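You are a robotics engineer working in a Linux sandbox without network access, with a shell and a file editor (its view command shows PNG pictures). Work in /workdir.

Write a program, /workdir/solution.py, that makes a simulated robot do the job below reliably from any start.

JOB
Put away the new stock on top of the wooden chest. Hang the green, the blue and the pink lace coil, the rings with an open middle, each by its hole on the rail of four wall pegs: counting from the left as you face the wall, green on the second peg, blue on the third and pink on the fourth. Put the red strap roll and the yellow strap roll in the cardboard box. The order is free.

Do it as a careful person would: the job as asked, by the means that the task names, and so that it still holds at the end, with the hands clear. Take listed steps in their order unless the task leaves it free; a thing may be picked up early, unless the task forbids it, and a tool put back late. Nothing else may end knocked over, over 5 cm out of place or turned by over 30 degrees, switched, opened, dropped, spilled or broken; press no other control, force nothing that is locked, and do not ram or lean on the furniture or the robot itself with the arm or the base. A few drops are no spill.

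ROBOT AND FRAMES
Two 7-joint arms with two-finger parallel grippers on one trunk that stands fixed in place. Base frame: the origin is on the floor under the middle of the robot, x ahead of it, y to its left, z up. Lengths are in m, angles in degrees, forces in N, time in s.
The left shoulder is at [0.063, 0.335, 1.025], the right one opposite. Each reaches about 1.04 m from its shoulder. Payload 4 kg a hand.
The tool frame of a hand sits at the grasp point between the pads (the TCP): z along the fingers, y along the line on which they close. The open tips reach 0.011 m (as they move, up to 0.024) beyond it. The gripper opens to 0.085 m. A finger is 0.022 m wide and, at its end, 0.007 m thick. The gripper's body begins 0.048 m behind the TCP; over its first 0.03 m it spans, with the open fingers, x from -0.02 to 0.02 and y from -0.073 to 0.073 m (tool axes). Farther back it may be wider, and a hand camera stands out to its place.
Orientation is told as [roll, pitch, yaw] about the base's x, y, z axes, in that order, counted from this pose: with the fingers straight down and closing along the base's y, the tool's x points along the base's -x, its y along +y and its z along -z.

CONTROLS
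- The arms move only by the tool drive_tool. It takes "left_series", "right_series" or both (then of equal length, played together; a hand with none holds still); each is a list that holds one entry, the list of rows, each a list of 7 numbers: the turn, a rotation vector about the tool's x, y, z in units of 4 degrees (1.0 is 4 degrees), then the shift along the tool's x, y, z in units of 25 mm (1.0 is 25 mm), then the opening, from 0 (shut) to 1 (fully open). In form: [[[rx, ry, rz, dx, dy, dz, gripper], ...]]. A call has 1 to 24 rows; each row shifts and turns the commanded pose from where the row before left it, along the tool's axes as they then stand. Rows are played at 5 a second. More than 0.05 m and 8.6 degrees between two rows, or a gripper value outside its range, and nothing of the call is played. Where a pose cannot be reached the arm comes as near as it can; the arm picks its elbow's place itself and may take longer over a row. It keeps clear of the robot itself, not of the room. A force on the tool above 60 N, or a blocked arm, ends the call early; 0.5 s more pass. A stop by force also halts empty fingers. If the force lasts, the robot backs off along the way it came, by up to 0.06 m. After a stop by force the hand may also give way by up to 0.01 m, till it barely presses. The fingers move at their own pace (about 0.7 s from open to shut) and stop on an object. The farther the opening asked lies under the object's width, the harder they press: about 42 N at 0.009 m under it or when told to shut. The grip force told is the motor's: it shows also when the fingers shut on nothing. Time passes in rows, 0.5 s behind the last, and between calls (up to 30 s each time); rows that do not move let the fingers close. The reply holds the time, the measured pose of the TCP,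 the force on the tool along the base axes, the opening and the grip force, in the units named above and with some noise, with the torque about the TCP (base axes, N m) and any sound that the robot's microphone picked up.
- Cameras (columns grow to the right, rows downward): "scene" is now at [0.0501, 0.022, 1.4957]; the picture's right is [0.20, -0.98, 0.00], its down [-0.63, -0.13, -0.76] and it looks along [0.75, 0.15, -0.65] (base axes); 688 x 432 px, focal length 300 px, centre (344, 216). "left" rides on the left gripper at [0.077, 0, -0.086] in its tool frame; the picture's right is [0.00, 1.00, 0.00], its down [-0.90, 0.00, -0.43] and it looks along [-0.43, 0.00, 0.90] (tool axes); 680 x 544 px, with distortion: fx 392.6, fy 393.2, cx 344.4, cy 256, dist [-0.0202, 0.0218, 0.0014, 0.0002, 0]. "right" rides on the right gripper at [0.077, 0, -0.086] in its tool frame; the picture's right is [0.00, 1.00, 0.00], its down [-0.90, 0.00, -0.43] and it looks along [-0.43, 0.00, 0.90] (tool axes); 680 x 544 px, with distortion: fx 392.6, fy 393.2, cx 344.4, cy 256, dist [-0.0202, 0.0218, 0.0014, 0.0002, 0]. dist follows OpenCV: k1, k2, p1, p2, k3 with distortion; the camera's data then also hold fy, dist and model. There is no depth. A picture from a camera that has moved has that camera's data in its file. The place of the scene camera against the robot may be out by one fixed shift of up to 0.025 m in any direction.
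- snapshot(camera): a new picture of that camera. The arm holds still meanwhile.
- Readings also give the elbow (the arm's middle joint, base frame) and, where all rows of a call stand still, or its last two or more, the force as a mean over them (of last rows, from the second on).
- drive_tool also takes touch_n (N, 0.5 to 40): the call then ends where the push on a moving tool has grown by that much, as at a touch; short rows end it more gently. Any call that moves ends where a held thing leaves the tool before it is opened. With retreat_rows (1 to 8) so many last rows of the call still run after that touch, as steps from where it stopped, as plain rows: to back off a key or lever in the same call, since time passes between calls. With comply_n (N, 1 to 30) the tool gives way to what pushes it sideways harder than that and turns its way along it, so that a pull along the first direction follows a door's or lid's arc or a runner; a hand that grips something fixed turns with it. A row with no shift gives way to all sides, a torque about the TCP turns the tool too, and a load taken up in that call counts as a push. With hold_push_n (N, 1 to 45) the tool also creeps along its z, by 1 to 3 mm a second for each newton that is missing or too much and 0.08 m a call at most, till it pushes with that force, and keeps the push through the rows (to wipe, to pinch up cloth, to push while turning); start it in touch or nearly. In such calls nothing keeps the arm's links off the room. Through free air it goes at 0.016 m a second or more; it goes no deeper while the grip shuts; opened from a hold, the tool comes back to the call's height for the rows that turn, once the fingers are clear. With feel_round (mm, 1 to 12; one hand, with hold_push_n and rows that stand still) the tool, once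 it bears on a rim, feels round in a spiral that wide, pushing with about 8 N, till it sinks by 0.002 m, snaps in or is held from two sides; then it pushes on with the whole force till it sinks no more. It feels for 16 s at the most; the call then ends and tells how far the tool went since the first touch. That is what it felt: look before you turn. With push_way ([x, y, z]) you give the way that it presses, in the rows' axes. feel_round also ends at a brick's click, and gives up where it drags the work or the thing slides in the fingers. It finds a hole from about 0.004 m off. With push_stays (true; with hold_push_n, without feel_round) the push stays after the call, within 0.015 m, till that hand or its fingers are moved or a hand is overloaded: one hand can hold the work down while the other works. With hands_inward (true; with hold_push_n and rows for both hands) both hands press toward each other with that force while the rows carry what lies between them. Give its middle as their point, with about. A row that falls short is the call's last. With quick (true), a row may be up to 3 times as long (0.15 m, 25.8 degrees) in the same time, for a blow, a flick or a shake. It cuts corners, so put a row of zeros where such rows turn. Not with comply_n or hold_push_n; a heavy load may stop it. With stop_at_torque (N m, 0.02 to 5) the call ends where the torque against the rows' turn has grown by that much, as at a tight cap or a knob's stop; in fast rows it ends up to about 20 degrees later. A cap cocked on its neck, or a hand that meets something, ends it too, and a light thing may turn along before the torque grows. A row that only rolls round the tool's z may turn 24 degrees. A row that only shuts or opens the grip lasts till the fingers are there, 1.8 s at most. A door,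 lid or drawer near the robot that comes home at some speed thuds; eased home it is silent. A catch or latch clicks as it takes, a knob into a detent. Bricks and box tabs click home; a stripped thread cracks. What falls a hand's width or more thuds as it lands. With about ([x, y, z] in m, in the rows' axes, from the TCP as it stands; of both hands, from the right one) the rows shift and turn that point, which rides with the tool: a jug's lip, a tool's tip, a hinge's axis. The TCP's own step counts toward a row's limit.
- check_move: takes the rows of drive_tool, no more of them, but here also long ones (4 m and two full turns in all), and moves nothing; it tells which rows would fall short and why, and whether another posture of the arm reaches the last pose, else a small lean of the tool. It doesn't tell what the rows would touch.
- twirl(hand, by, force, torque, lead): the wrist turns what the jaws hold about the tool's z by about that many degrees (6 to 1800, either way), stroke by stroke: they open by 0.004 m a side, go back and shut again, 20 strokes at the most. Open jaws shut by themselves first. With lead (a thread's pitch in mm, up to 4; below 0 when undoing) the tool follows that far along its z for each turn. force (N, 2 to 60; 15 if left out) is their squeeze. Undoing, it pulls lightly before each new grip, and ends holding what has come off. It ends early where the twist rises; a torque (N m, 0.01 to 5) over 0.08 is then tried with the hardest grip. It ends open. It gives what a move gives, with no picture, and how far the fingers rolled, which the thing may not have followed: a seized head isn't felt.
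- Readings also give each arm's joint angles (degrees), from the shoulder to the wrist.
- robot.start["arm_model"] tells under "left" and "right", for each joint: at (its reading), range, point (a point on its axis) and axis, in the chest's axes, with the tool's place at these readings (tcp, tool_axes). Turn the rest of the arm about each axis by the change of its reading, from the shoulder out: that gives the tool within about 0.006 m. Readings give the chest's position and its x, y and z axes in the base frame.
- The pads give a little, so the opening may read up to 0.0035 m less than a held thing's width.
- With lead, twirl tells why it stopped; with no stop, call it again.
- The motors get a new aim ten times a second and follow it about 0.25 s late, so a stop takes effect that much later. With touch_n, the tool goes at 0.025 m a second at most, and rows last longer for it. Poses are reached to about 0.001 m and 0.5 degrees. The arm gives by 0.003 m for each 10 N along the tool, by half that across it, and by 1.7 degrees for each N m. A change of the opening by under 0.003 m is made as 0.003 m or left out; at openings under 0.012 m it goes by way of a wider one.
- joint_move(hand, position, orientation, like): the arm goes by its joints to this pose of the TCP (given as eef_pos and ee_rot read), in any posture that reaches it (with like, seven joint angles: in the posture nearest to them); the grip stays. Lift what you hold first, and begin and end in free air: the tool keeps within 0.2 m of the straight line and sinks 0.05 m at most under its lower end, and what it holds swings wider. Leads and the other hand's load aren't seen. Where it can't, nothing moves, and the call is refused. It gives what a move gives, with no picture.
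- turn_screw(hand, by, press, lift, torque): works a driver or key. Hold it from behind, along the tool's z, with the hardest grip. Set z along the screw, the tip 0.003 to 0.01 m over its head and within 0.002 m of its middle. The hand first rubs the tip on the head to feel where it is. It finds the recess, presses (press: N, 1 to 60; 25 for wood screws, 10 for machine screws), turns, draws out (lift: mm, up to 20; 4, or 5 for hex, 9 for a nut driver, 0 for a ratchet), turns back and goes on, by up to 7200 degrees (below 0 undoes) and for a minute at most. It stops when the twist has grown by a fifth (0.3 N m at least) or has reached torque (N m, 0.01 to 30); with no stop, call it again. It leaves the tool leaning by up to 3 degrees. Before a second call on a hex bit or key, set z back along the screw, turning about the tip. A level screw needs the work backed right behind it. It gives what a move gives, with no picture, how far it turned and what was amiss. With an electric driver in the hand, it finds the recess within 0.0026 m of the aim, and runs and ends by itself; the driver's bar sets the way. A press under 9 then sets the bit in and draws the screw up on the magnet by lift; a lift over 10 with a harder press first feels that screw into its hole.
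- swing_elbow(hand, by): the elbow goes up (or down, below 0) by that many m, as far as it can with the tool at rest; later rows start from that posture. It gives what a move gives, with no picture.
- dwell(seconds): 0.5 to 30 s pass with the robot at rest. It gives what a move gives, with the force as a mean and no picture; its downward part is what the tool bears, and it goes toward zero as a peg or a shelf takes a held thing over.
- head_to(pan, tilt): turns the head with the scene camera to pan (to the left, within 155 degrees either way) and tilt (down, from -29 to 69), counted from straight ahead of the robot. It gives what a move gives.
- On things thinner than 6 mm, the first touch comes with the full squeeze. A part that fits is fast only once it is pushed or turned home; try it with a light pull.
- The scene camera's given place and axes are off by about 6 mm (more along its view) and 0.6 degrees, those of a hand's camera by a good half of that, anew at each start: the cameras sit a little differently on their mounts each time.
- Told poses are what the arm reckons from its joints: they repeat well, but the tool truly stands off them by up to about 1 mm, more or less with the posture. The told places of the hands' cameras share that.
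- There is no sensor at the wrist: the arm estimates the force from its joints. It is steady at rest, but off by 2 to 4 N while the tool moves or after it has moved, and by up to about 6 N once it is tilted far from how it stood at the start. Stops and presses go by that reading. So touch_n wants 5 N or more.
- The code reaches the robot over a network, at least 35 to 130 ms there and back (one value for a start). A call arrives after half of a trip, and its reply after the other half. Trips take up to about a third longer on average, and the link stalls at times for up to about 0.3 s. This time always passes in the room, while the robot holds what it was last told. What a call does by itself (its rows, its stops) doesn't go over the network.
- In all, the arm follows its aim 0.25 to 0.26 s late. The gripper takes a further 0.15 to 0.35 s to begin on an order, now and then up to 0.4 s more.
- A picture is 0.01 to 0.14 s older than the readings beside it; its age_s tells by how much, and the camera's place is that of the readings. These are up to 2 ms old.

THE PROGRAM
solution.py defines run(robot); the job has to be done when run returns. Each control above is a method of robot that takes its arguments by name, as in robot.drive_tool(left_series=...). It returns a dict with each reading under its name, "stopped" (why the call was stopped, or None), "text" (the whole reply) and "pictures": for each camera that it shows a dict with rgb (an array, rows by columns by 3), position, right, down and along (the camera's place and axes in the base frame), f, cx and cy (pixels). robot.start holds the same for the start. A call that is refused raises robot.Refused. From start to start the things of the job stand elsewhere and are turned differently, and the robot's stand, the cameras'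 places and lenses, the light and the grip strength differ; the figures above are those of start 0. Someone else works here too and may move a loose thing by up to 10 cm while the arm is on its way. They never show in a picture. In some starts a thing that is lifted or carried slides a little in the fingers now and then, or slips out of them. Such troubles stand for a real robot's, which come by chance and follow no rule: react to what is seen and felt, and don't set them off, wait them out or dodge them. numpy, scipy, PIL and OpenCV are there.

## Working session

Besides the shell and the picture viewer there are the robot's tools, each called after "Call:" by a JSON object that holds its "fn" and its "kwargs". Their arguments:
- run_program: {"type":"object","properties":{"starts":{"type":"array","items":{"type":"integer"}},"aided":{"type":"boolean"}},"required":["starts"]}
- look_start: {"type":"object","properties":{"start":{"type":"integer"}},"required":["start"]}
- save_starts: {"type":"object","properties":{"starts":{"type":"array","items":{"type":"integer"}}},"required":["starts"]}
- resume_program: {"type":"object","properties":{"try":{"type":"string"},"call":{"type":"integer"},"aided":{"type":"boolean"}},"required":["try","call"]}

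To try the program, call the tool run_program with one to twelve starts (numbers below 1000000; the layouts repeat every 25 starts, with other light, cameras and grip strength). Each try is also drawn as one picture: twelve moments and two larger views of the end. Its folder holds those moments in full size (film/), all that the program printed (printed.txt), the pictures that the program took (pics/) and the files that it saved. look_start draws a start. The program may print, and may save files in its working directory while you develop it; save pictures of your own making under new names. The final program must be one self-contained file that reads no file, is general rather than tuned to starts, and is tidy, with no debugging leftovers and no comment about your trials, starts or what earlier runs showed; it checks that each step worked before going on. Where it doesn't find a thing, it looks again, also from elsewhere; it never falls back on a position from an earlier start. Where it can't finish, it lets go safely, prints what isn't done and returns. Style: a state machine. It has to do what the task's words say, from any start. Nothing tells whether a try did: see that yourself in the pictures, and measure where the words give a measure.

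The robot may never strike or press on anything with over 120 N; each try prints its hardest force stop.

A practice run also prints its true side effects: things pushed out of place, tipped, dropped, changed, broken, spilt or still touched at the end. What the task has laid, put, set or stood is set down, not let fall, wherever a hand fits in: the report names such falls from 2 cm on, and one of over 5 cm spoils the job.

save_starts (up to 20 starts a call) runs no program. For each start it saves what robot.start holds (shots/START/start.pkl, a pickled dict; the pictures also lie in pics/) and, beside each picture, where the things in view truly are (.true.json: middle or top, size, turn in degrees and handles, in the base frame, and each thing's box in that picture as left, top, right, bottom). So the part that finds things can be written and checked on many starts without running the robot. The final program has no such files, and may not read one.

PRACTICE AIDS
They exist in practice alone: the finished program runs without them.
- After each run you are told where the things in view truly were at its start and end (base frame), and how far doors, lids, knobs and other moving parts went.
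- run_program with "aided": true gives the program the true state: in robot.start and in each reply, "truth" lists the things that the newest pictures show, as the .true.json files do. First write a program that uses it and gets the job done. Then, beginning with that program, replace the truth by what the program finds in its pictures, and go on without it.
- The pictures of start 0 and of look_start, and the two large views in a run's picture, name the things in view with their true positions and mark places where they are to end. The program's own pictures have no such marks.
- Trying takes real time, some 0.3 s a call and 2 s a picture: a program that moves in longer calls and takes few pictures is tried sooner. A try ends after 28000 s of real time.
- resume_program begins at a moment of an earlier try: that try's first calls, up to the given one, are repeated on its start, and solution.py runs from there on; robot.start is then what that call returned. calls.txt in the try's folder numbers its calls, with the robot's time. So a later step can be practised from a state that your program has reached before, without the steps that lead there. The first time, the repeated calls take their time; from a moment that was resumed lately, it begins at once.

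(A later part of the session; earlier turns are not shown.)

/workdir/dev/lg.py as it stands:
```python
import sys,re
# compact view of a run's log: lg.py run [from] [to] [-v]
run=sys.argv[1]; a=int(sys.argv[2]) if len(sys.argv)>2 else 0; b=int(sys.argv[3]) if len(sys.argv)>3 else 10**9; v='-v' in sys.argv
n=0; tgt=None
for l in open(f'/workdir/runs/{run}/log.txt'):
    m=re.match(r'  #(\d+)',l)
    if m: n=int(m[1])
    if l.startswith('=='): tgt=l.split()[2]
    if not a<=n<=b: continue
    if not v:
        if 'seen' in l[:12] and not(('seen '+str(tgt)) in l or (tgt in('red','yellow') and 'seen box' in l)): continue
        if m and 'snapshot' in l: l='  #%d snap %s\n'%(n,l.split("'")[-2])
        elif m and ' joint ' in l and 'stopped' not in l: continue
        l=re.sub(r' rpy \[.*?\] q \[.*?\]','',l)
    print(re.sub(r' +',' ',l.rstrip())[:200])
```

Call:
{"fn": "run_program", "kwargs": {"starts": [50,57], "aided": true}}

```text
start 50: the program ran to its end; ended at 488 s after 215 calls; force stops 0; side effects: none; picture: runs/018_start50/film.png
truly, at the start (base frame, m): lace coil middle [0.66, -0.05, 0.871], turned -99.0 degrees; third coil peg top [0.935, -0.12, 1.162], turned -90.0 degrees; lace coil middle [0.582, 0.129, 0.871], turned -87.0 degrees; second coil peg top [0.935, 0.04, 1.162], turned -90.0 degrees; lace coil middle [0.591, -0.234, 0.871], turned 8.0 degrees; fourth coil peg top [0.935, -0.28, 1.162], turned -90.0 degrees; wide strap roll middle [0.902, 0.023, 0.869], turned 165.0 degrees; order box middle [0.773, 0.263, 0.885], turned 64.0 degrees; wide strap roll middle [0.924, -0.106, 0.869], turned 122.0 degrees
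truly, at the end (base frame, m): lace coil middle [0.934, -0.12, 1.145], turned -120.0 degrees; third coil peg top [0.935, -0.12, 1.162], turned -90.0 degrees; lace coil middle [0.929, 0.04, 1.143], turned 30.0 degrees; second coil peg top [0.935, 0.04, 1.162], turned -90.0 degrees; lace coil middle [0.939, -0.28, 1.143], turned 11.0 degrees; fourth coil peg top [0.935, -0.28, 1.162], turned -90.0 degrees; wide strap roll middle [0.761, 0.213, 0.873], turned 100.0 degrees; order box middle [0.773, 0.263, 0.885], turned 64.0 degrees; wide strap roll middle [0.762, 0.213, 0.891], turned 141.0 degrees; small spray bottle middle [0.1, -0.6, 0.872], turned 0.0 degrees
truly, parts that move: top stock chest drawer slides from 0 (shut) to 343 (open) mm: 0 at the start, 0 to 0 on the way, 0 at the end; second stock chest drawer slides from 0 (shut) to 343 (open) mm: 0 at the start, 0 to 0 on the way, 0 at the end
DRAG: the red one was not felt
BOX: stopped in row 8 (left hand): the arm was blocked (upper arm on something outside); the commanded pose is now the measured one
DRAG: the right arm fell short
RECOVER: the right arm fell short

start 57: the program ran to its end; ended at 503 s after 225 calls; force stops 0; side effects: none; picture: runs/018_start57/film.png
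truly, at the start (base frame, m): lace coil middle [0.584, -0.084, 0.871], turned 54.0 degrees; third coil peg top [0.885, -0.07, 1.162], turned -90.0 degrees; lace coil middle [0.557, 0.132, 0.871], turned -84.0 degrees; second coil peg top [0.885, 0.09, 1.162], turned -90.0 degrees; lace coil middle [0.605, -0.265, 0.871], turned 57.0 degrees; fourth coil peg top [0.885, -0.23, 1.162], turned -90.0 degrees; wide strap roll middle [0.715, 0.079, 0.869], turned 42.0 degrees; order box middle [0.732, 0.312, 0.885], turned -87.0 degrees; wide strap roll middle [0.881, -0.082, 0.869], turned 87.0 degrees
truly, at the end (base frame, m): lace coil middle [0.889, -0.069, 1.142], turned 90.0 degrees; third coil peg top [0.885, -0.07, 1.162], turned -90.0 degrees; lace coil middle [0.876, 0.09, 1.144], turned 31.0 degrees; second coil peg top [0.885, 0.09, 1.162], turned -90.0 degrees; lace coil middle [0.875, -0.229, 1.146], turned 74.0 degrees; fourth coil peg top [0.885, -0.23, 1.162], turned -90.0 degrees; wide strap roll middle [0.736, 0.269, 0.873], turned 0.0 degrees; order box middle [0.732, 0.312, 0.885], turned -87.0 degrees; wide strap roll middle [0.742, 0.363, 0.873], turned 156.0 degrees; small spray bottle middle [0.05, -0.55, 0.872], turned 0.0 degrees
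truly, parts that move: top stock chest drawer slides from 0 (shut) to 343 (open) mm: 0 at the start, 0 to 0 on the way, 0 at the end; second stock chest drawer slides from 0 (shut) to 343 (open) mm: 0 at the start, 0 to 0 on the way, 0 at the end
DRAG: the yellow one was not felt
RECOVER: the right arm fell short
GRASP: the yellow one is not between the fingers as it should be
```

```bash
cd /workdir; python3 dev/lg.py 018_start50 -v 2>/dev/null | head -0; grep -n "SETBACK" runs/018_start5?/log.txt | cut -c1-150; python3 dev/lg.py 018_start50 28 100 -v | grep -v "seen \(green\|blue\|pink\|purple\|yellow\|box\)\|snapshot" | cut -c1-200
```

```text
runs/018_start50/log.txt:76:!! SETBACK DRAG the red one was not felt
runs/018_start50/log.txt:111:!! SETBACK BOX stopped in row 8 (left hand): the arm was blocked (upper arm on something outside); the commanded pose is 
runs/018_start50/log.txt:193:!! SETBACK DRAG the right arm fell short
runs/018_start50/log.txt:196:!! SETBACK RECOVER the right arm fell short
runs/018_start57/log.txt:152:!! SETBACK DRAG the yellow one was not felt
runs/018_start57/log.txt:155:!! SETBACK RECOVER the right arm fell short
runs/018_start57/log.txt:220:!! SETBACK GRASP the yellow one is not between the fingers as it should be
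 #28 64.3 drive r p [0.3297, -0.3288, 1.1002] rpy [0.2, 10.2, 179.8] q [-15, -13, -11, 108, -3, 74, 4] F [1.8, 0.2, -0.7] gap 0.0851
 seen red [0.9059 0.0245 0.8687] yaw 0 lean 0 mf 0.6 dbt 10.0 (kept) | true [0.902, 0.023, 0.869] yaw 165 tilt 0 err [ 3.9 1.5 -0.3]
== CHOOSE None call 29
== AIM red call 29
 plan drag cost 4.8 left [0.8989 0.0263 0.9033] heading -15 tilt 40 pull [-0.12 0. 0. ] direct True (0.1s)
 #30 70.1 drive l p [0.8988, 0.0261, 0.9831] rpy [0.0, 39.8, 164.8] q [20, 65, -3, 21, 8, 53, -8] F [2.6, -0.1, 0.7] gap 0.0851
 seen red [0.9015 0.0232 0.869 ] yaw 180 lean 0 mf 0.3 dbt 3.5 * | true [0.902, 0.023, 0.869] yaw 165 tilt 0 err [-0.5 0.2 0. ]
 plan drag cost 4.4 left [0.8946 0.025 0.9037] heading -15 tilt 40 pull [-0.12 0. 0. ] direct True (0.1s)
 #32 71.7 drive l p [0.8942, 0.0249, 0.9837] rpy [-0.2, 40.3, 165.1] q [21, 63, -3, 26, 9, 50, -9] F [1.8, -0.3, 0.7] gap 0.0851
 seen red [0.9019 0.0235 0.8691] yaw 0 lean 0 mf 0.3 dbt 3.4 * | true [0.902, 0.023, 0.869] yaw 165 tilt 0 err [-0.1 0.5 0.1]
== DRAG red call 33
 #34 74.4 drive l p [0.8943, 0.0253, 0.984] rpy [-0.1, 40.4, 165.2] q [20, 63, -3, 26, 9, 50, -9] F [1.6, 0.6, 1.5] gap 0.0
 #35 77.4 drive l p [0.8951, 0.0252, 0.9336] rpy [-0.1, 40.3, 165.2] q [20, 64, -2, 33, 9, 42, -11] F [1.3, -1.2, 1.0] gap 0.0
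 #36 82.8 drive l p [0.8952, 0.0256, 0.9079] rpy [-0.1, 40.3, 165.2] q [20, 65, -2, 35, 9, 39, -11] F [1.8, 0.2, -0.3] gap 0.0
 #37 85.8 drive l p [0.8952, 0.0253, 0.9027] rpy [-0.1, 40.3, 165.2] q [21, 65, -2, 36, 9, 38, -11] F [2.2, -0.8, 2.0] gap 0.0 stopped in row 13 (left hand): the force on the tool changed by as much a
 #38 88.0 drive l p [0.8948, 0.0252, 0.9026] rpy [-0.2, 40.8, 165.2] q [21, 64, -1, 37, 9, 37, -12] F [0.4, -0.1, 7.1] gap 0.0
!! SETBACK DRAG the red one was not felt
== RECOVER red call 38
 #39 89.2 drive l p [0.8944, 0.0245, 0.9524] rpy [-0.1, 40.3, 165.2] q [21, 63, -2, 31, 9, 45, -10] F [2.9, -0.5, 1.0] gap 0.0
 #40 91.4 drive l p [0.8942, 0.0249, 0.953] rpy [-0.1, 40.3, 165.2] q [21, 63, -2, 31, 9, 45, -10] F [3.1, -0.4, 0.2] gap 0.0851
== SURVEY red call 40
 #41 95.8 drive l p [0.3307, 0.3309, 1.0998] rpy [-0.1, 10.3, 179.9] q [1, -13, 1, 108, 0, 74, 0] F [0.7, -1.1, -0.5] gap 0.0851
 seen red [0.906 0.025 0.8687] yaw 0 lean 0 mf 0.6 dbt 17.2 * | true [0.901, 0.023, 0.869] yaw 166 tilt 0 err [ 5. 2. -0.3]
== CHOOSE red call 42
== AIM red call 42
 plan grasp cost 6.9 left [0.9048 0.0254 0.8821] heading -20 tilt 40 pull None direct True (0.6s)
 #43 102.0 drive l p [0.9042, 0.0247, 0.9595] rpy [0.2, 39.5, 160.4] q [19, 66, -3, 21, 4, 51, -1] F [2.0, 1.0, 1.8] gap 0.0851
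 seen red [0.901 0.0229 0.869 ] yaw 180 lean 0 mf 0.3 dbt 3.2 * | true [0.901, 0.023, 0.869] yaw 166 tilt 0 err [-0. -0.1 -0. ]
 plan grasp cost 4.5 left [0.8998 0.0233 0.8821] heading -20 tilt 40 pull None direct True (0.5s)
 #45 104.2 drive l p [0.8996, 0.0237, 0.9617] rpy [0.0, 40.1, 159.7] q [19, 64, -4, 26, 4, 48, 0] F [2.9, -0.3, -0.5] gap 0.0851
 seen red [0.9011 0.0229 0.869 ] yaw 0 lean 0 mf 0.3 dbt 3.3 * | true [0.901, 0.023, 0.869] yaw 166 tilt 0 err [ 0.1 -0.1 0. ]
== GRASP red call 46
 #47 108.8 drive l p [0.8998, 0.0235, 0.8825] rpy [0.0, 40.1, 159.7] q [18, 67, -3, 35, 4, 37, -1] F [2.0, -1.0, -0.2] gap 0.0851
 in hand [-0.0085 0.0001 0.012 ] level tilt 40 yaw 154 | true [0.901, 0.023, 0.869] yaw 166 tilt 0 err [-0.1 -0. -1.1]
 #49 111.0 drive l p [0.8999, 0.0234, 0.883] rpy [0.0, 40.1, 159.7] q [18, 67, -3, 35, 4, 37, -1] F [1.9, -0.9, -0.3] gap 0.0744
 #50 113.1 drive l p [0.9, 0.0238, 0.9624] rpy [0.0, 40.1, 160.2] q [19, 64, -3, 26, 4, 49, -1] F [0.1, 0.6, 0.7] gap 0.0744
== BOX red call 50
 plan boxing cost 1.7 [0.7768 0.2168 0.8858] heading -56 tilt 40 pull None direct True (0.3s)
 #51 115.8 drive l p [0.7805, 0.2024, 0.9676] rpy [-0.6, 39.4, 124.2] q [-17, 52, -34, 60, -7, 48, 59] F [2.5, -2.8, 4.4] gap 0.0744 stopped in row 8 (left hand): the arm was blocked (upper arm on som
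!! SETBACK BOX stopped in row 8 (left hand): the arm was blocked (upper arm on something outside); the commanded pose is now the measured one
== RECOVER red call 51
 #52 117.0 drive l p [0.781, 0.2068, 0.9639] rpy [-0.6, 38.8, 124.7] q [-17, 52, -33, 60, -6, 48, 59] F [0.7, 2.1, 1.2] gap 0.0744
== RELAY red call 52
 plan relay cost 1.7 [ 0.8005 -0.0096 0.8833] heading -30 tilt 40 pull None direct True (0.2s)
 #53 119.3 drive l p [0.8002, -0.0093, 0.9651] rpy [0.4, 40.3, 150.1] q [19, 49, -6, 59, -1, 31, 8] F [1.3, 0.4, 1.2] gap 0.0744
 plan relay cost 1.6 [ 0.8005 -0.0096 0.8833] heading -30 tilt 40 pull None direct True (0.3s)
 #55 123.9 drive l p [0.7994, -0.0093, 0.8899] rpy [0.4, 40.3, 150.0] q [19, 53, -6, 64, -1, 21, 9] F [2.3, 0.8, 1.7] gap 0.0744
 #56 127.9 drive l p [0.8004, -0.0095, 0.8831] rpy [0.0, 40.6, 149.8] q [19, 54, -6, 65, -1, 20, 9] F [1.3, 1.3, 2.4] gap 0.0744 stopped in row 17 (left hand): the force on the tool changed by as much
 #57 130.3 drive l p [0.8006, -0.0093, 0.8831] rpy [0.0, 40.6, 149.8] q [19, 54, -6, 65, -1, 20, 9] F [2.9, 0.6, 2.5] gap 0.0744 stopped in row 9 (left hand): the force on the tool changed by as much 
 #58 131.8 drive l p [0.8006, -0.0093, 0.8832] rpy [0.3, 40.1, 150.0] q [19, 54, -6, 64, -1, 21, 9] F [2.1, -0.2, 0.3] gap 0.0851
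 #59 133.4 drive l p [0.7995, -0.0096, 0.9625] rpy [0.3, 40.1, 150.0] q [20, 49, -6, 59, -1, 31, 8] F [2.1, -1.3, 1.8] gap 0.0851
== SURVEY red call 59
 #60 138.4 drive l p [0.3291, 0.3281, 1.0991] rpy [-0.1, 10.4, -179.9] q [5, -13, 4, 109, 1, 74, -2] F [0.4, 0.0, -0.3] gap 0.0851
 seen red [ 0.8016 -0.01 0.8686] yaw 170 lean 0 mf 0.0 dbt 4.0 (kept) | true [0.801, -0.01, 0.869] yaw 156 tilt 0 err [ 0.6 0. -0.4]
== CHOOSE red call 61
== AIM red call 61
 plan grasp cost 3.8 left [ 0.8026 -0.0102 0.882 ] heading -15 tilt 30 pull None direct True (0.9s)
 #62 145.4 drive l p [0.8023, -0.0092, 0.9609] rpy [-0.1, 29.9, 165.1] q [26, 56, -1, 38, 9, 56, -15] F [0.1, -0.4, 0.2] gap 0.0851
 seen red [ 0.8012 -0.0099 0.869 ] yaw 180 lean 0 mf 0.3 dbt 3.2 * | true [0.801, -0.01, 0.869] yaw 156 tilt 0 err [0.2 0.1 0. ]
 plan grasp cost 2.0 left [ 0.8021 -0.0101 0.882 ] heading -15 tilt 30 pull None direct True (0.4s)
 #64 147.3 drive l p [0.8019, -0.0101, 0.9613] rpy [-0.2, 29.8, 165.1] q [26, 56, -1, 37, 9, 56, -15] F [1.5, 1.4, -0.3] gap 0.0851
 seen red [ 0.8014 -0.0101 0.869 ] yaw 180 lean 0 mf 0.3 dbt 3.2 * | true [0.801, -0.01, 0.869] yaw 156 tilt 0 err [ 0.4 -0.1 -0. ]
== GRASP red call 65
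 #66 151.9 drive l p [0.8021, -0.0106, 0.8819] rpy [0.2, 29.9, 164.9] q [26, 59, -1, 46, 9, 44, -16] F [1.7, -1.0, 0.4] gap 0.0851
 in hand [-0.008 -0.0001 0.0114] level tilt 30 yaw 163 | true [0.801, -0.01, 0.869] yaw 156 tilt 0 err [-0.2 -0.2 -1. ]
 #68 154.0 drive l p [0.8021, -0.0106, 0.8822] rpy [0.2, 29.9, 164.9] q [26, 59, -1, 46, 9, 44, -16] F [1.1, -0.7, 0.4] gap 0.0744
 #69 155.6 drive l p [0.8016, -0.0097, 0.9615] rpy [0.2, 30.0, 164.9] q [26, 56, -2, 38, 8, 55, -14] F [0.9, 0.4, -1.7] gap 0.0744
== BOX red call 69
 plan boxing cost 0.4 [0.7618 0.2113 0.8851] heading -71 tilt 30 pull None direct True (0.3s)
 #70 159.1 drive l p [0.7617, 0.2111, 0.9639] rpy [-0.1, 30.2, 108.9] q [-12, 57, -31, 43, -1, 71, 68] F [1.6, 2.0, -0.6] gap 0.0744
 #71 160.8 swing l p [0.7618, 0.2103, 0.9638] rpy [-0.1, 30.2, 108.8] q [-4, 54, -6, 43, -24, 74, 77] F [-0.8, 1.6, 2.1] gap 0.0744
 in hand [-0.0072 0.0009 0.0115] level tilt 29 yaw 156 | true [0.762, 0.211, 0.951] yaw 100 tilt 0 err [-1.1 -0.6 -0.8]
 #73 165.3 drive l p [0.7618, 0.2116, 0.8942] rpy [-0.1, 30.2, 108.9] q [-5, 57, -7, 50, -24, 65, 81] F [-0.2, 2.5, 0.4] gap 0.0744
 #74 168.8 drive l p [0.7618, 0.2124, 0.8863] rpy [0.0, 30.2, 108.9] q [-5, 57, -7, 51, -24, 64, 82] F [0.7, 0.8, 1.7] gap 0.0744 stopped in row 15 (left hand): the force on the tool changed by as muc
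 #75 170.9 drive l p [0.7618, 0.2124, 0.8863] rpy [0.0, 30.2, 108.9] q [-5, 57, -8, 51, -24, 64, 82] F [0.6, 0.9, 1.8] gap 0.0744 stopped in row 7 (left hand): the force on the tool changed by as much
 #76 172.4 drive l p [0.7618, 0.2124, 0.8864] rpy [0.0, 30.2, 108.9] q [-5, 57, -8, 51, -24, 64, 82] F [0.0, 1.4, 1.4] gap 0.0851
 #77 173.8 drive l p [0.761, 0.2103, 0.9652] rpy [-0.2, 29.6, 108.8] q [-4, 54, -7, 43, -23, 74, 76] F [2.2, -0.9, 1.6] gap 0.0851
 seen red [0.761 0.2126 0.8727] yaw 180 lean 0 mf 0.4 dbt 3.4 * | true [0.761, 0.213, 0.873] yaw 100 tilt 0 err [ 0. -0.4 -0.3]
== SURVEY red call 78
 #79 178.9 drive l p [0.3303, 0.3297, 1.1001] rpy [0.1, 9.9, 179.9] q [6, -13, 4, 108, 1, 74, -1] F [2.0, -1.2, 0.8] gap 0.0851
 seen red [0.761 0.2126 0.8727] yaw 180 lean 0 mf 0.4 dbt 3.4 (kept) | true [0.761, 0.213, 0.873] yaw 100 tilt 0 err [ 0. -0.4 -0.3]
== CHOOSE red call 80
== AIM yellow call 80
 plan drag cost 4.5 right [ 0.9177 -0.108 0.903 ] heading 15 tilt 40 pull [-0.12 0. 0. ] direct True (0.1s)
 #81 185.4 drive r p [0.9184, -0.1083, 0.9835] rpy [0.1, 39.7, -165.1] q [12, 63, -9, 25, 10, 51, -2] F [1.7, -1.0, -1.5] gap 0.0851
 plan drag cost 4.7 right [ 0.918 -0.1083 0.9035] heading 15 tilt 40 pull [-0.12 0. 0. ] direct True (0.0s)
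 #83 187.8 drive r p [0.9182, -0.1083, 0.9834] rpy [-0.2, 40.2, -164.9] q [12, 62, -9, 27, 9, 49, -1] F [1.1, -1.2, -0.7] gap 0.0851
== DRAG yellow call 84
 #85 190.7 drive r p [0.9174, -0.1078, 0.9838] rpy [-0.2, 40.1, -164.9] q [12, 62, -9, 27, 9, 49, -1] F [0.8, -1.3, -2.8] gap 0.0
 #86 193.6 drive r p [0.9185, -0.1086, 0.9332] rpy [-0.1, 40.1, -164.9] q [11, 63, -9, 34, 10, 42, -2] F [0.9, -1.6, -1.8] gap 0.0
 #87 199.1 drive r p [0.9198, -0.1086, 0.909] rpy [-0.2, 40.1, -164.9] q [11, 65, -9, 36, 10, 39, -2] F [0.6, -1.7, -1.4] gap 0.0
 #88 202.5 drive r p [0.9216, -0.1079, 0.903] rpy [-0.2, 40.6, -164.9] q [11, 65, -9, 36, 10, 37, -3] F [-2.3, -1.8, 2.4] gap 0.0
!! SETBACK DRAG the right arm fell short
== RECOVER yellow call 88
 #89 204.4 drive r p [0.9208, -0.1077, 0.9515] rpy [-0.2, 40.1, -164.9] q [11, 63, -9, 31, 9, 45, -2] F [-0.6, -0.6, -2.6] gap 0.0
!! SETBACK RECOVER the right arm fell short
== RECOVER yellow call 89
 #90 206.6 drive r p [0.9208, -0.1078, 0.9514] rpy [-0.2, 40.1, -164.9] q [11, 63, -9, 31, 9, 45, -2] F [-0.7, -0.6, -2.5] gap 0.0851
== SURVEY yellow call 90
 #91 211.7 drive r p [0.3301, -0.3288, 1.0973] rpy [-0.1, 10.3, 179.8] q [-7, -13, -4, 109, -1, 73, 2] F [1.8, -0.7, -1.9] gap 0.0851
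 seen red [0.761 0.2126 0.8727] yaw 180 lean 0 mf 0.4 dbt 3.4 (kept) | true [0.761, 0.213, 0.873] yaw 100 tilt 0 err [ 0. -0.4 -0.3]
== CHOOSE yellow call 92
== AIM yellow call 92
 plan grasp cost 15.3 right [ 0.9304 -0.105 0.8821] heading 15 tilt 40 pull None direct True (0.2s)
 #93 218.1 drive r p [0.9294, -0.1053, 0.9614] rpy [0.2, 39.8, -164.7] q [13, 66, -7, 22, 7, 51, 0] F [2.1, -0.5, -2.0] gap 0.0851
 plan grasp cost 12.5 right [ 0.9245 -0.1069 0.8821] heading 15 tilt 40 pull None direct True (0.1s)
 #95 219.7 drive r p [0.925, -0.1077, 0.962] rpy [-0.4, 40.0, -165.5] q [12, 64, -7, 26, 7, 48, -1] F [0.6, -0.6, -2.5] gap 0.0851
== GRASP yellow call 96
 #97 224.8 drive r p [0.9241, -0.1057, 0.883] rpy [-0.2, 40.0, -165.2] q [12, 67, -6, 35, 7, 37, -2] F [0.3, -1.1, -0.9] gap 0.0851
 in hand [-0.0086 0.0019 0.0116] level tilt 40 yaw 19 | true [0.925, -0.106, 0.869] yaw 122 tilt 0 err [ 0.4 -1.3 -0.4]
 #99 227.3 drive r p [0.9242, -0.106, 0.8831] rpy [-0.2, 40.0, -164.9] q [12, 67, -7, 35, 7, 37, -2] F [-0.9, -0.2, -1.2] gap 0.0736
 #100 229.0 drive r p [0.9244, -0.106, 0.9606] rpy [0.5, 40.1, -164.8] q [13, 64, -6, 27, 7, 48, -1] F [1.2, -2.3, -2.5] gap 0.0736
== BOX yellow call 100
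 plan boxing cost 10.6 [0.7603 0.2122 0.9052] heading 34 tilt 40 pull None direct True (0.1s)
```

```bash
cd /workdir; grep -l joint_move runs/*/calls.txt | head; grep -h -B1 -A1 joint_move runs/00[2-7]*/calls.txt | cut -c1-260 | head -30; grep -h " joint " runs/01*/log.txt | head -5 | cut -c1-200; python3 dev/lg.py 018_start50 100 -v | grep -v "seen \(box\|purple\|red\|yellow\)\|snapshot" | grep -A12 "== DRAG\|== GRASP" | grep -v "^--\|SURVEY\|CHOOSE\|plan" | sed -E 's/ rpy.*F /F /' | cut -c1-150 | head -90
```

```text
runs/004_start1/calls.txt
runs/005_start1/calls.txt
runs/006_start1/calls.txt
runs/007_start1/calls.txt
runs/008_start0/calls.txt
runs/008_start1/calls.txt
runs/008_start10/calls.txt
runs/008_start11/calls.txt
runs/008_start2/calls.txt
runs/008_start3/calls.txt
1 8.1 s joint_move
2 16.2 s joint_move
3 17.3 s head_to
4 17.4 s snapshot
5 20.2 s joint_move
6 23.8 s dwell
--
13 31.0 s snapshot
14 37.2 s joint_move
15 37.3 s snapshot
--
25 51.0 s snapshot
26 57.5 s joint_move
27 59.9 s joint_move
28 63.4 s dwell
--
1 8.1 s joint_move
2 16.2 s joint_move
3 17.3 s head_to
4 17.4 s snapshot
5 20.2 s joint_move
6 23.8 s dwell
--
13 31.0 s snapshot
14 37.2 s joint_move
15 37.3 s snapshot
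--
25 51.0 s snapshot
26 57.5 s joint_move
27 59.9 s joint_move
  #1 4.1 joint l p [0.4101, 0.1727, 1.2088] rpy [-26.0, 9.6, 76.7] q [18, -9, 0, 91, -6, 71, 82] F [0.3, 0.5, 0.8] gap 0.0853 
  #2 8.1 joint l p [0.4497, 0.2501, 1.2199] rpy [0.1, 55.0, 165.0] q [6, -23, 0, 116, -13, 33, 17] F [0.7, -1.4, 0.8] gap 0.0853 
  #4 13.2 joint r p [0.4196, -0.157, 1.2273] rpy [25.7, 9.9, -76.1] q [21, -6, 0, 86, -5, 74, 80] F [0.1, -1.0, 0.2] gap 0.0853 
  #5 17.2 joint r p [0.4496, -0.2499, 1.2197] rpy [-0.1, 55.2, -164.9] q [5, -23, 0, 116, -14, 33, 18] F [-1.6, 0.3, 1.2] gap 0.0853 
  #7 21.2 joint l p [0.3299, 0.33, 1.1003] rpy [0.2, 10.2, -179.9] q [-1, -13, 0, 108, 0, 74, 0] F [1.1, -0.1, 0.2] gap 0.0853 Traceback (most recent call last):
  File "/workdir/dev/lg.py", line 3, in <module>
    run=sys.argv[1]; a=int(sys.argv[2]) if len(sys.argv)>2 else 0; b=int(sys.argv[3]) if len(sys.argv)>3 else 10**9; v='-v' in sys.argv
                                                                     ~~~^^^^^^^^^^^^^
ValueError: invalid literal for int() with base 10: '-v'
```

```bash
cd /workdir; for r in runs/009* runs/01[0-3]*; do echo $r $(grep -c joint_move $r/calls.txt); head -5 $r/printed.txt | cut -c1-250; done; ls dev/old dev/old/*/ ; python3 dev/lg.py 018_start50 100 999 -v | grep -v "seen \(box\|purple\|red\|yellow\)\|snapshot" | sed -E 's/ rpy.*F /F /' | awk '/== AIM (green|blue|pink)/{p=1} p' | grep -v "CHOOSE" | cut -c1-130 | awk '/== (DRAG|GRASP|HANG)/{q=1} /== (SURVEY)/{q=0} q' | head -90
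```

```text
runs/009_start4 7
like [  0.  -13.3   0.  108.6  -0.   74.6  -0. ]
JM err 0.0003 0.14 right 8.1 [0.33, -0.3303, 1.1] [0.1, 10.1, -180.0] q [-2.0, -13.3, -1.2, 108.7, -0.4, 74.5, 0.9] el [-0.037, -0.3322, 1.434] F [0.2, 0.2, 0.0] gap 0.0853 0.0 None
like [ 30.5  22.4   0.   45.9   0.  111.7  59.5]
JM err 0.0004 0.33 left 14.6 [0.4498, 0.1, 1.2203] [-0.1, -0.1, 89.7] q [30.9, 22.4, 0.8, 46.0, -0.1, 111.6, 60.1] el [0.2, 0.2521, 1.414] F [1.1, 0.2, 0.7] gap 0.0853 0.0 None
hold left 15.6 [0.4497, 0.1001, 1.2204] [-0.1, -0.1, 89.7] q [30.9, 22.4, 0.8, 46.0, -0.1, 111.6, 60.1] el [0.2, 0.2521, 1.414] F [0.9, 0.4, 0.7] gap 0.0853 0.1 None
runs/010_start4 68
HANG: joint_move was refused: it found no way there; nothing moved
GRASP: stopped in row 4 (right hand): the held thing left the tool; the commanded pose is now the measured one
HANG: stopped (right hand): the held thing left the tool; the commanded pose is now the measured one
runs/011_start4 11
Traceback (most recent call last):
runs/012_start4 6
runs/013_start0 0
AIM: there is no way to grasp the yellow one
HANG: stopped in row 13 (left hand): the held thing left the tool; the commanded pose is now the measured one
AIM: there is no way to grasp the green one
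AIM: there is no way to grasp the green one
AIM: there is no way to grasp the green one
runs/013_start5 0
dev/old:
p0_head.py
p1_vision.py
p2_room.py
p3_job.py
v3
v4
v5

dev/old/v3/:
p0_head.py
p1_vision.py
p2_room.py
p3_job.py

dev/old/v4/:
p0_head.py
p1_vision.py
p2_room.py
p3_job.py

dev/old/v5/:
p0_head.py
p1_vision.py
p2_room.py
p3_job.py
== DRAG green call 114
 #115 263.6 drive l p [0.5798, 0.1277, 0.9632]F [0.4, -0.2, 1.8] gap 0.0
 #116 266.2 drive l p [0.5818, 0.1274, 0.913]F [-1.4, -1.7, 0.9] gap 0.0
 #117 271.6 drive l p [0.581, 0.1272, 0.8894]F [1.1, -1.6, 2.6] gap 0.0
 #118 274.6 drive l p [0.581, 0.1271, 0.884]F [0.6, 0.4, 2.4] gap 0.0 stopped in row 12 (left hand): the force on the tool changed
 #119 276.6 drive l p [0.581, 0.1272, 0.884]F [-1.7, -0.2, 0.6] gap 0.0 stopped in row 7 (left hand): the force on the tool change
 #120 277.3 drive l p [0.5811, 0.1272, 0.886]F [0.2, -1.2, 1.3] gap 0.0
 #121 281.3 drive l p [0.6501, 0.0874, 0.8854]F [2.9, -0.6, 1.4] gap 0.0
 #122 282.7 drive l p [0.6496, 0.0877, 0.9653]F [1.0, -1.0, 0.3] gap 0.0
 #123 284.9 drive l p [0.6499, 0.0876, 0.9657]F [0.6, -0.2, 0.0] gap 0.0851
== GRASP green call 129
 #130 299.1 drive l p [0.6466, 0.0907, 0.8807]F [1.0, 1.7, 2.4] gap 0.0848
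 in hand [-0.0056 -0.0001 0.0102] level tilt 30 yaw 5 | true [0.648, 0.091, 0.871] yaw 96 tilt 0 err [-1.1 -0.5 -2. ]
 #132 301.2 drive l p [0.6467, 0.0906, 0.8811]F [1.1, 1.2, 5.3] gap 0.0691
 #133 302.6 drive l p [0.6462, 0.0904, 0.9592]F [-0.3, 1.1, 1.6] gap 0.0691
== HANG green call 133
 plan hanging cost 0.2 [0.9178 0.0402 1.1557] heading 0 tilt 112 pull None direct True (0.0s)
 #134 308.0 drive l p [0.8341, 0.0409, 1.1677]F [1.8, 1.2, 0.1] gap 0.0691
 in hand [-0.0059 0.0008 0.0109] level tilt 32 yaw 7 | true [0.844, 0.041, 1.166] yaw 131 tilt 82 err [ 2.4 -0.9 0.3]
 plan hanging cost 0.2 [0.917 0.041 1.1552] heading 0 tilt 114 pull None direct True (0.0s)
 #136 312.6 drive l p [0.9185, 0.0408, 1.1548]F [1.9, 0.0, 0.2] gap 0.0691
 in hand [-0.0053 0.0009 0.0108] level tilt 31 yaw 8 | true [0.928, 0.041, 1.154] yaw 131 tilt 82 err [ 2.5 -1.1 -0.1]
 #138 317.7 drive l p [0.9181, 0.042, 1.1448]F [1.4, 1.5, 0.5] gap 0.0691 stopped in row 20 (left hand): the force on the tool cha
 #139 320.7 drive l p [0.9188, 0.0418, 1.1444]F [3.1, 3.1, 2.5] gap 0.0691 stopped in row 12 (left hand): the force on the tool ch
 #140 322.3 drive l p [0.9176, 0.0407, 1.1444]F [1.1, 1.2, 1.3] gap 0.0851
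 #141 323.9 drive l p [0.8328, 0.0405, 1.1556]F [1.2, -0.3, 0.3] gap 0.0851
== DRAG blue call 148
 #149 340.5 drive l p [0.6574, -0.0473, 0.9667]F [0.2, -1.3, 0.8] gap 0.0
 #150 343.3 drive l p [0.6565, -0.0484, 0.9154]F [1.9, 1.2, 2.0] gap 0.0
 #151 348.6 drive l p [0.657, -0.0492, 0.8917]F [-0.6, 0.8, 3.8] gap 0.0
 #152 351.6 drive l p [0.6571, -0.0485, 0.8863]F [-0.5, 0.6, 1.5] gap 0.0 stopped in row 12 (left hand): the force on the tool cha
 #153 353.7 drive l p [0.6571, -0.0487, 0.8863]F [1.2, -1.4, 2.2] gap 0.0 stopped in row 7 (left hand): the force on the tool chan
 #154 354.4 drive l p [0.6571, -0.0487, 0.8884]F [-0.1, -0.6, 0.8] gap 0.0
 #155 356.8 drive l p [0.6769, -0.0144, 0.888]F [0.1, 0.1, 1.9] gap 0.0
 #156 358.2 drive l p [0.6768, -0.0145, 0.9672]F [1.6, 0.1, 1.7] gap 0.0
 #157 360.4 drive l p [0.6769, -0.0144, 0.9682]F [1.3, -0.6, 1.2] gap 0.0851
== GRASP blue call 163
 #164 375.4 drive r p [0.6805, -0.0245, 0.8776]F [-2.0, -2.7, -2.6] gap 0.0851
 in hand [-0.0043 0.0014 0.0058] level tilt 40 yaw 5 | true [0.682, -0.023, 0.871] yaw 84 tilt 0 err [-0.1 -1.2 -0.6]
 #166 378.0 drive r p [0.6807, -0.0251, 0.8786]F [-1.1, -2.2, 0.8] gap 0.0755
 #167 379.4 drive r p [0.681, -0.0249, 0.9578]F [-1.2, -1.6, -1.9] gap 0.0755
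== HANG blue call 167
 plan hanging cost 0.1 [ 0.9228 -0.1202 1.1548] heading 0 tilt 122 pull None direct True (0.0s)
 #168 384.8 drive r p [0.822, -0.1088, 1.1426]F [1.2, -1.2, -3.8] gap 0.0755
 #169 386.0 drive r p [0.8393, -0.12, 1.1657]F [1.0, -5.0, -5.5] gap 0.0755
 #170 387.6 swing r p [0.8392, -0.1198, 1.1658]F [1.0, -4.3, -6.3] gap 0.0755
 in hand [-0.0031 0.0003 0.0062] level tilt 38 yaw 3 | true [0.847, -0.12, 1.167] yaw 174 tilt 82 err [-0.9 -0.1 -0.5]
 plan hanging cost 0.1 [ 0.9231 -0.12 1.1538] heading 0 tilt 120 pull None direct True (0.0s)
 #172 392.5 drive r p [0.9235, -0.1199, 1.1537]F [0.9, -4.0, -5.9] gap 0.0755
 in hand [-0.0033 0.0003 0.0062] level tilt 38 yaw 3 | true [0.931, -0.12, 1.155] yaw 174 tilt 82 err [-0.4 -0.2 -0.9]
 #174 397.6 drive r p [0.9226, -0.1194, 1.1445]F [-0.6, -2.5, -4.2] gap 0.0755 stopped in row 20 (right hand): the force on the to
 #175 400.4 drive r p [0.923, -0.1193, 1.1444]F [0.0, -3.0, -4.0] gap 0.0755 stopped in row 11 (right hand): the force on the tool
 #176 402.2 drive r p [0.9229, -0.1193, 1.1446]F [0.2, -4.1, -4.9] gap 0.0851
 #177 403.8 drive r p [0.8379, -0.1192, 1.1557]F [1.3, -2.5, -5.1] gap 0.0851
== DRAG pink call 184
 #185 420.1 drive r p [0.5815, -0.2376, 0.9642]F [0.0, -1.8, -2.5] gap 0.0
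 #186 422.9 drive r p [0.5812, -0.2379, 0.9144]F [1.2, -2.1, -2.6] gap 0.0
 #187 428.3 drive r p [0.5805, -0.2386, 0.89]F [0.5, -0.6, -2.0] gap 0.0
 #188 430.9 drive r p [0.5797, -0.2382, 0.8846]F [0.0, -1.9, -0.6] gap 0.0 stopped in row 10 (right hand): the force on the tool c
 #189 432.9 drive r p [0.5802, -0.2379, 0.8839]F [-0.9, -2.5, 0.1] gap 0.0 stopped in row 7 (right hand): the force on the tool ch
 #190 433.6 drive r p [0.5799, -0.2381, 0.8861]F [-0.8, -1.3, -1.8] gap 0.0
 #191 439.0 drive r p [0.6376, -0.1377, 0.886]F [-0.2, -0.7, -3.6] gap 0.0
 #192 439.8 drive r p [0.64, -0.1344, 0.886]F [1.1, -2.2, -3.3] gap 0.0
 #193 441.2 drive r p [0.6401, -0.1341, 0.966]F [-0.5, -2.1, -2.0] gap 0.0
 #194 443.3 drive r p [0.6403, -0.1343, 0.966]F [1.0, -2.4, -2.7] gap 0.0848
== GRASP pink call 200
 #201 457.2 drive r p [0.6439, -0.1369, 0.8766]F [1.0, 0.8, -2.5] gap 0.0848
 in hand [-0.0028 -0.0001 0.0056] level tilt 50 yaw 13 | true [0.645, -0.135, 0.871] yaw 7 tilt 0 err [ 1.2 -0.9 -0.1]
 #203 460.0 drive r p [0.644, -0.1362, 0.8783]F [-1.2, 0.8, 0.4] gap 0.0749
 #204 461.6 drive r p [0.644, -0.1378, 0.9556]F [-0.8, -0.4, -2.7] gap 0.0749
== HANG pink call 204
 plan hanging cost 1.3 [ 0.9247 -0.2816 1.1534] heading 0 tilt 124 pull None direct True (0.0s)
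 #205 465.8 drive r p [0.8403, -0.2824, 1.1653]F [-0.7, -4.7, -5.5] gap 0.0749
 in hand [-0.0039 0.0001 0.0061] level tilt 50 yaw 12 | true [0.848, -0.282, 1.165] yaw 141 tilt 74 err [-0.5 -0.5 0.4]
 plan hanging cost 1.3 [ 0.9236 -0.2814 1.1542] heading 0 tilt 124 pull None direct True (0.0s)
 #207 470.4 drive r p [0.9252, -0.282, 1.1517]F [-0.6, -2.5, -4.5] gap 0.0749
 in hand [-0.0036 0.0003 0.0064] level tilt 49 yaw 12 | true [0.933, -0.282, 1.152] yaw 142 tilt 74 err [-0.4 -0.3 0.3]
 #209 474.4 drive r p [0.9246, -0.2811, 1.1469]F [1.3, -2.3, -3.1] gap 0.0749 stopped in row 15 (right hand): the force on the too
 #210 477.6 drive r p [0.9247, -0.2816, 1.147]F [0.5, -2.9, -2.0] gap 0.0749 stopped in row 13 (right hand): the force on the tool
 #211 479.1 drive r p [0.9244, -0.2818, 1.1462]F [0.4, -4.3, -4.5] gap 0.0851
 #212 480.7 drive r p [0.8403, -0.2821, 1.1584]F [0.8, -3.2, -4.5] gap 0.0851
```

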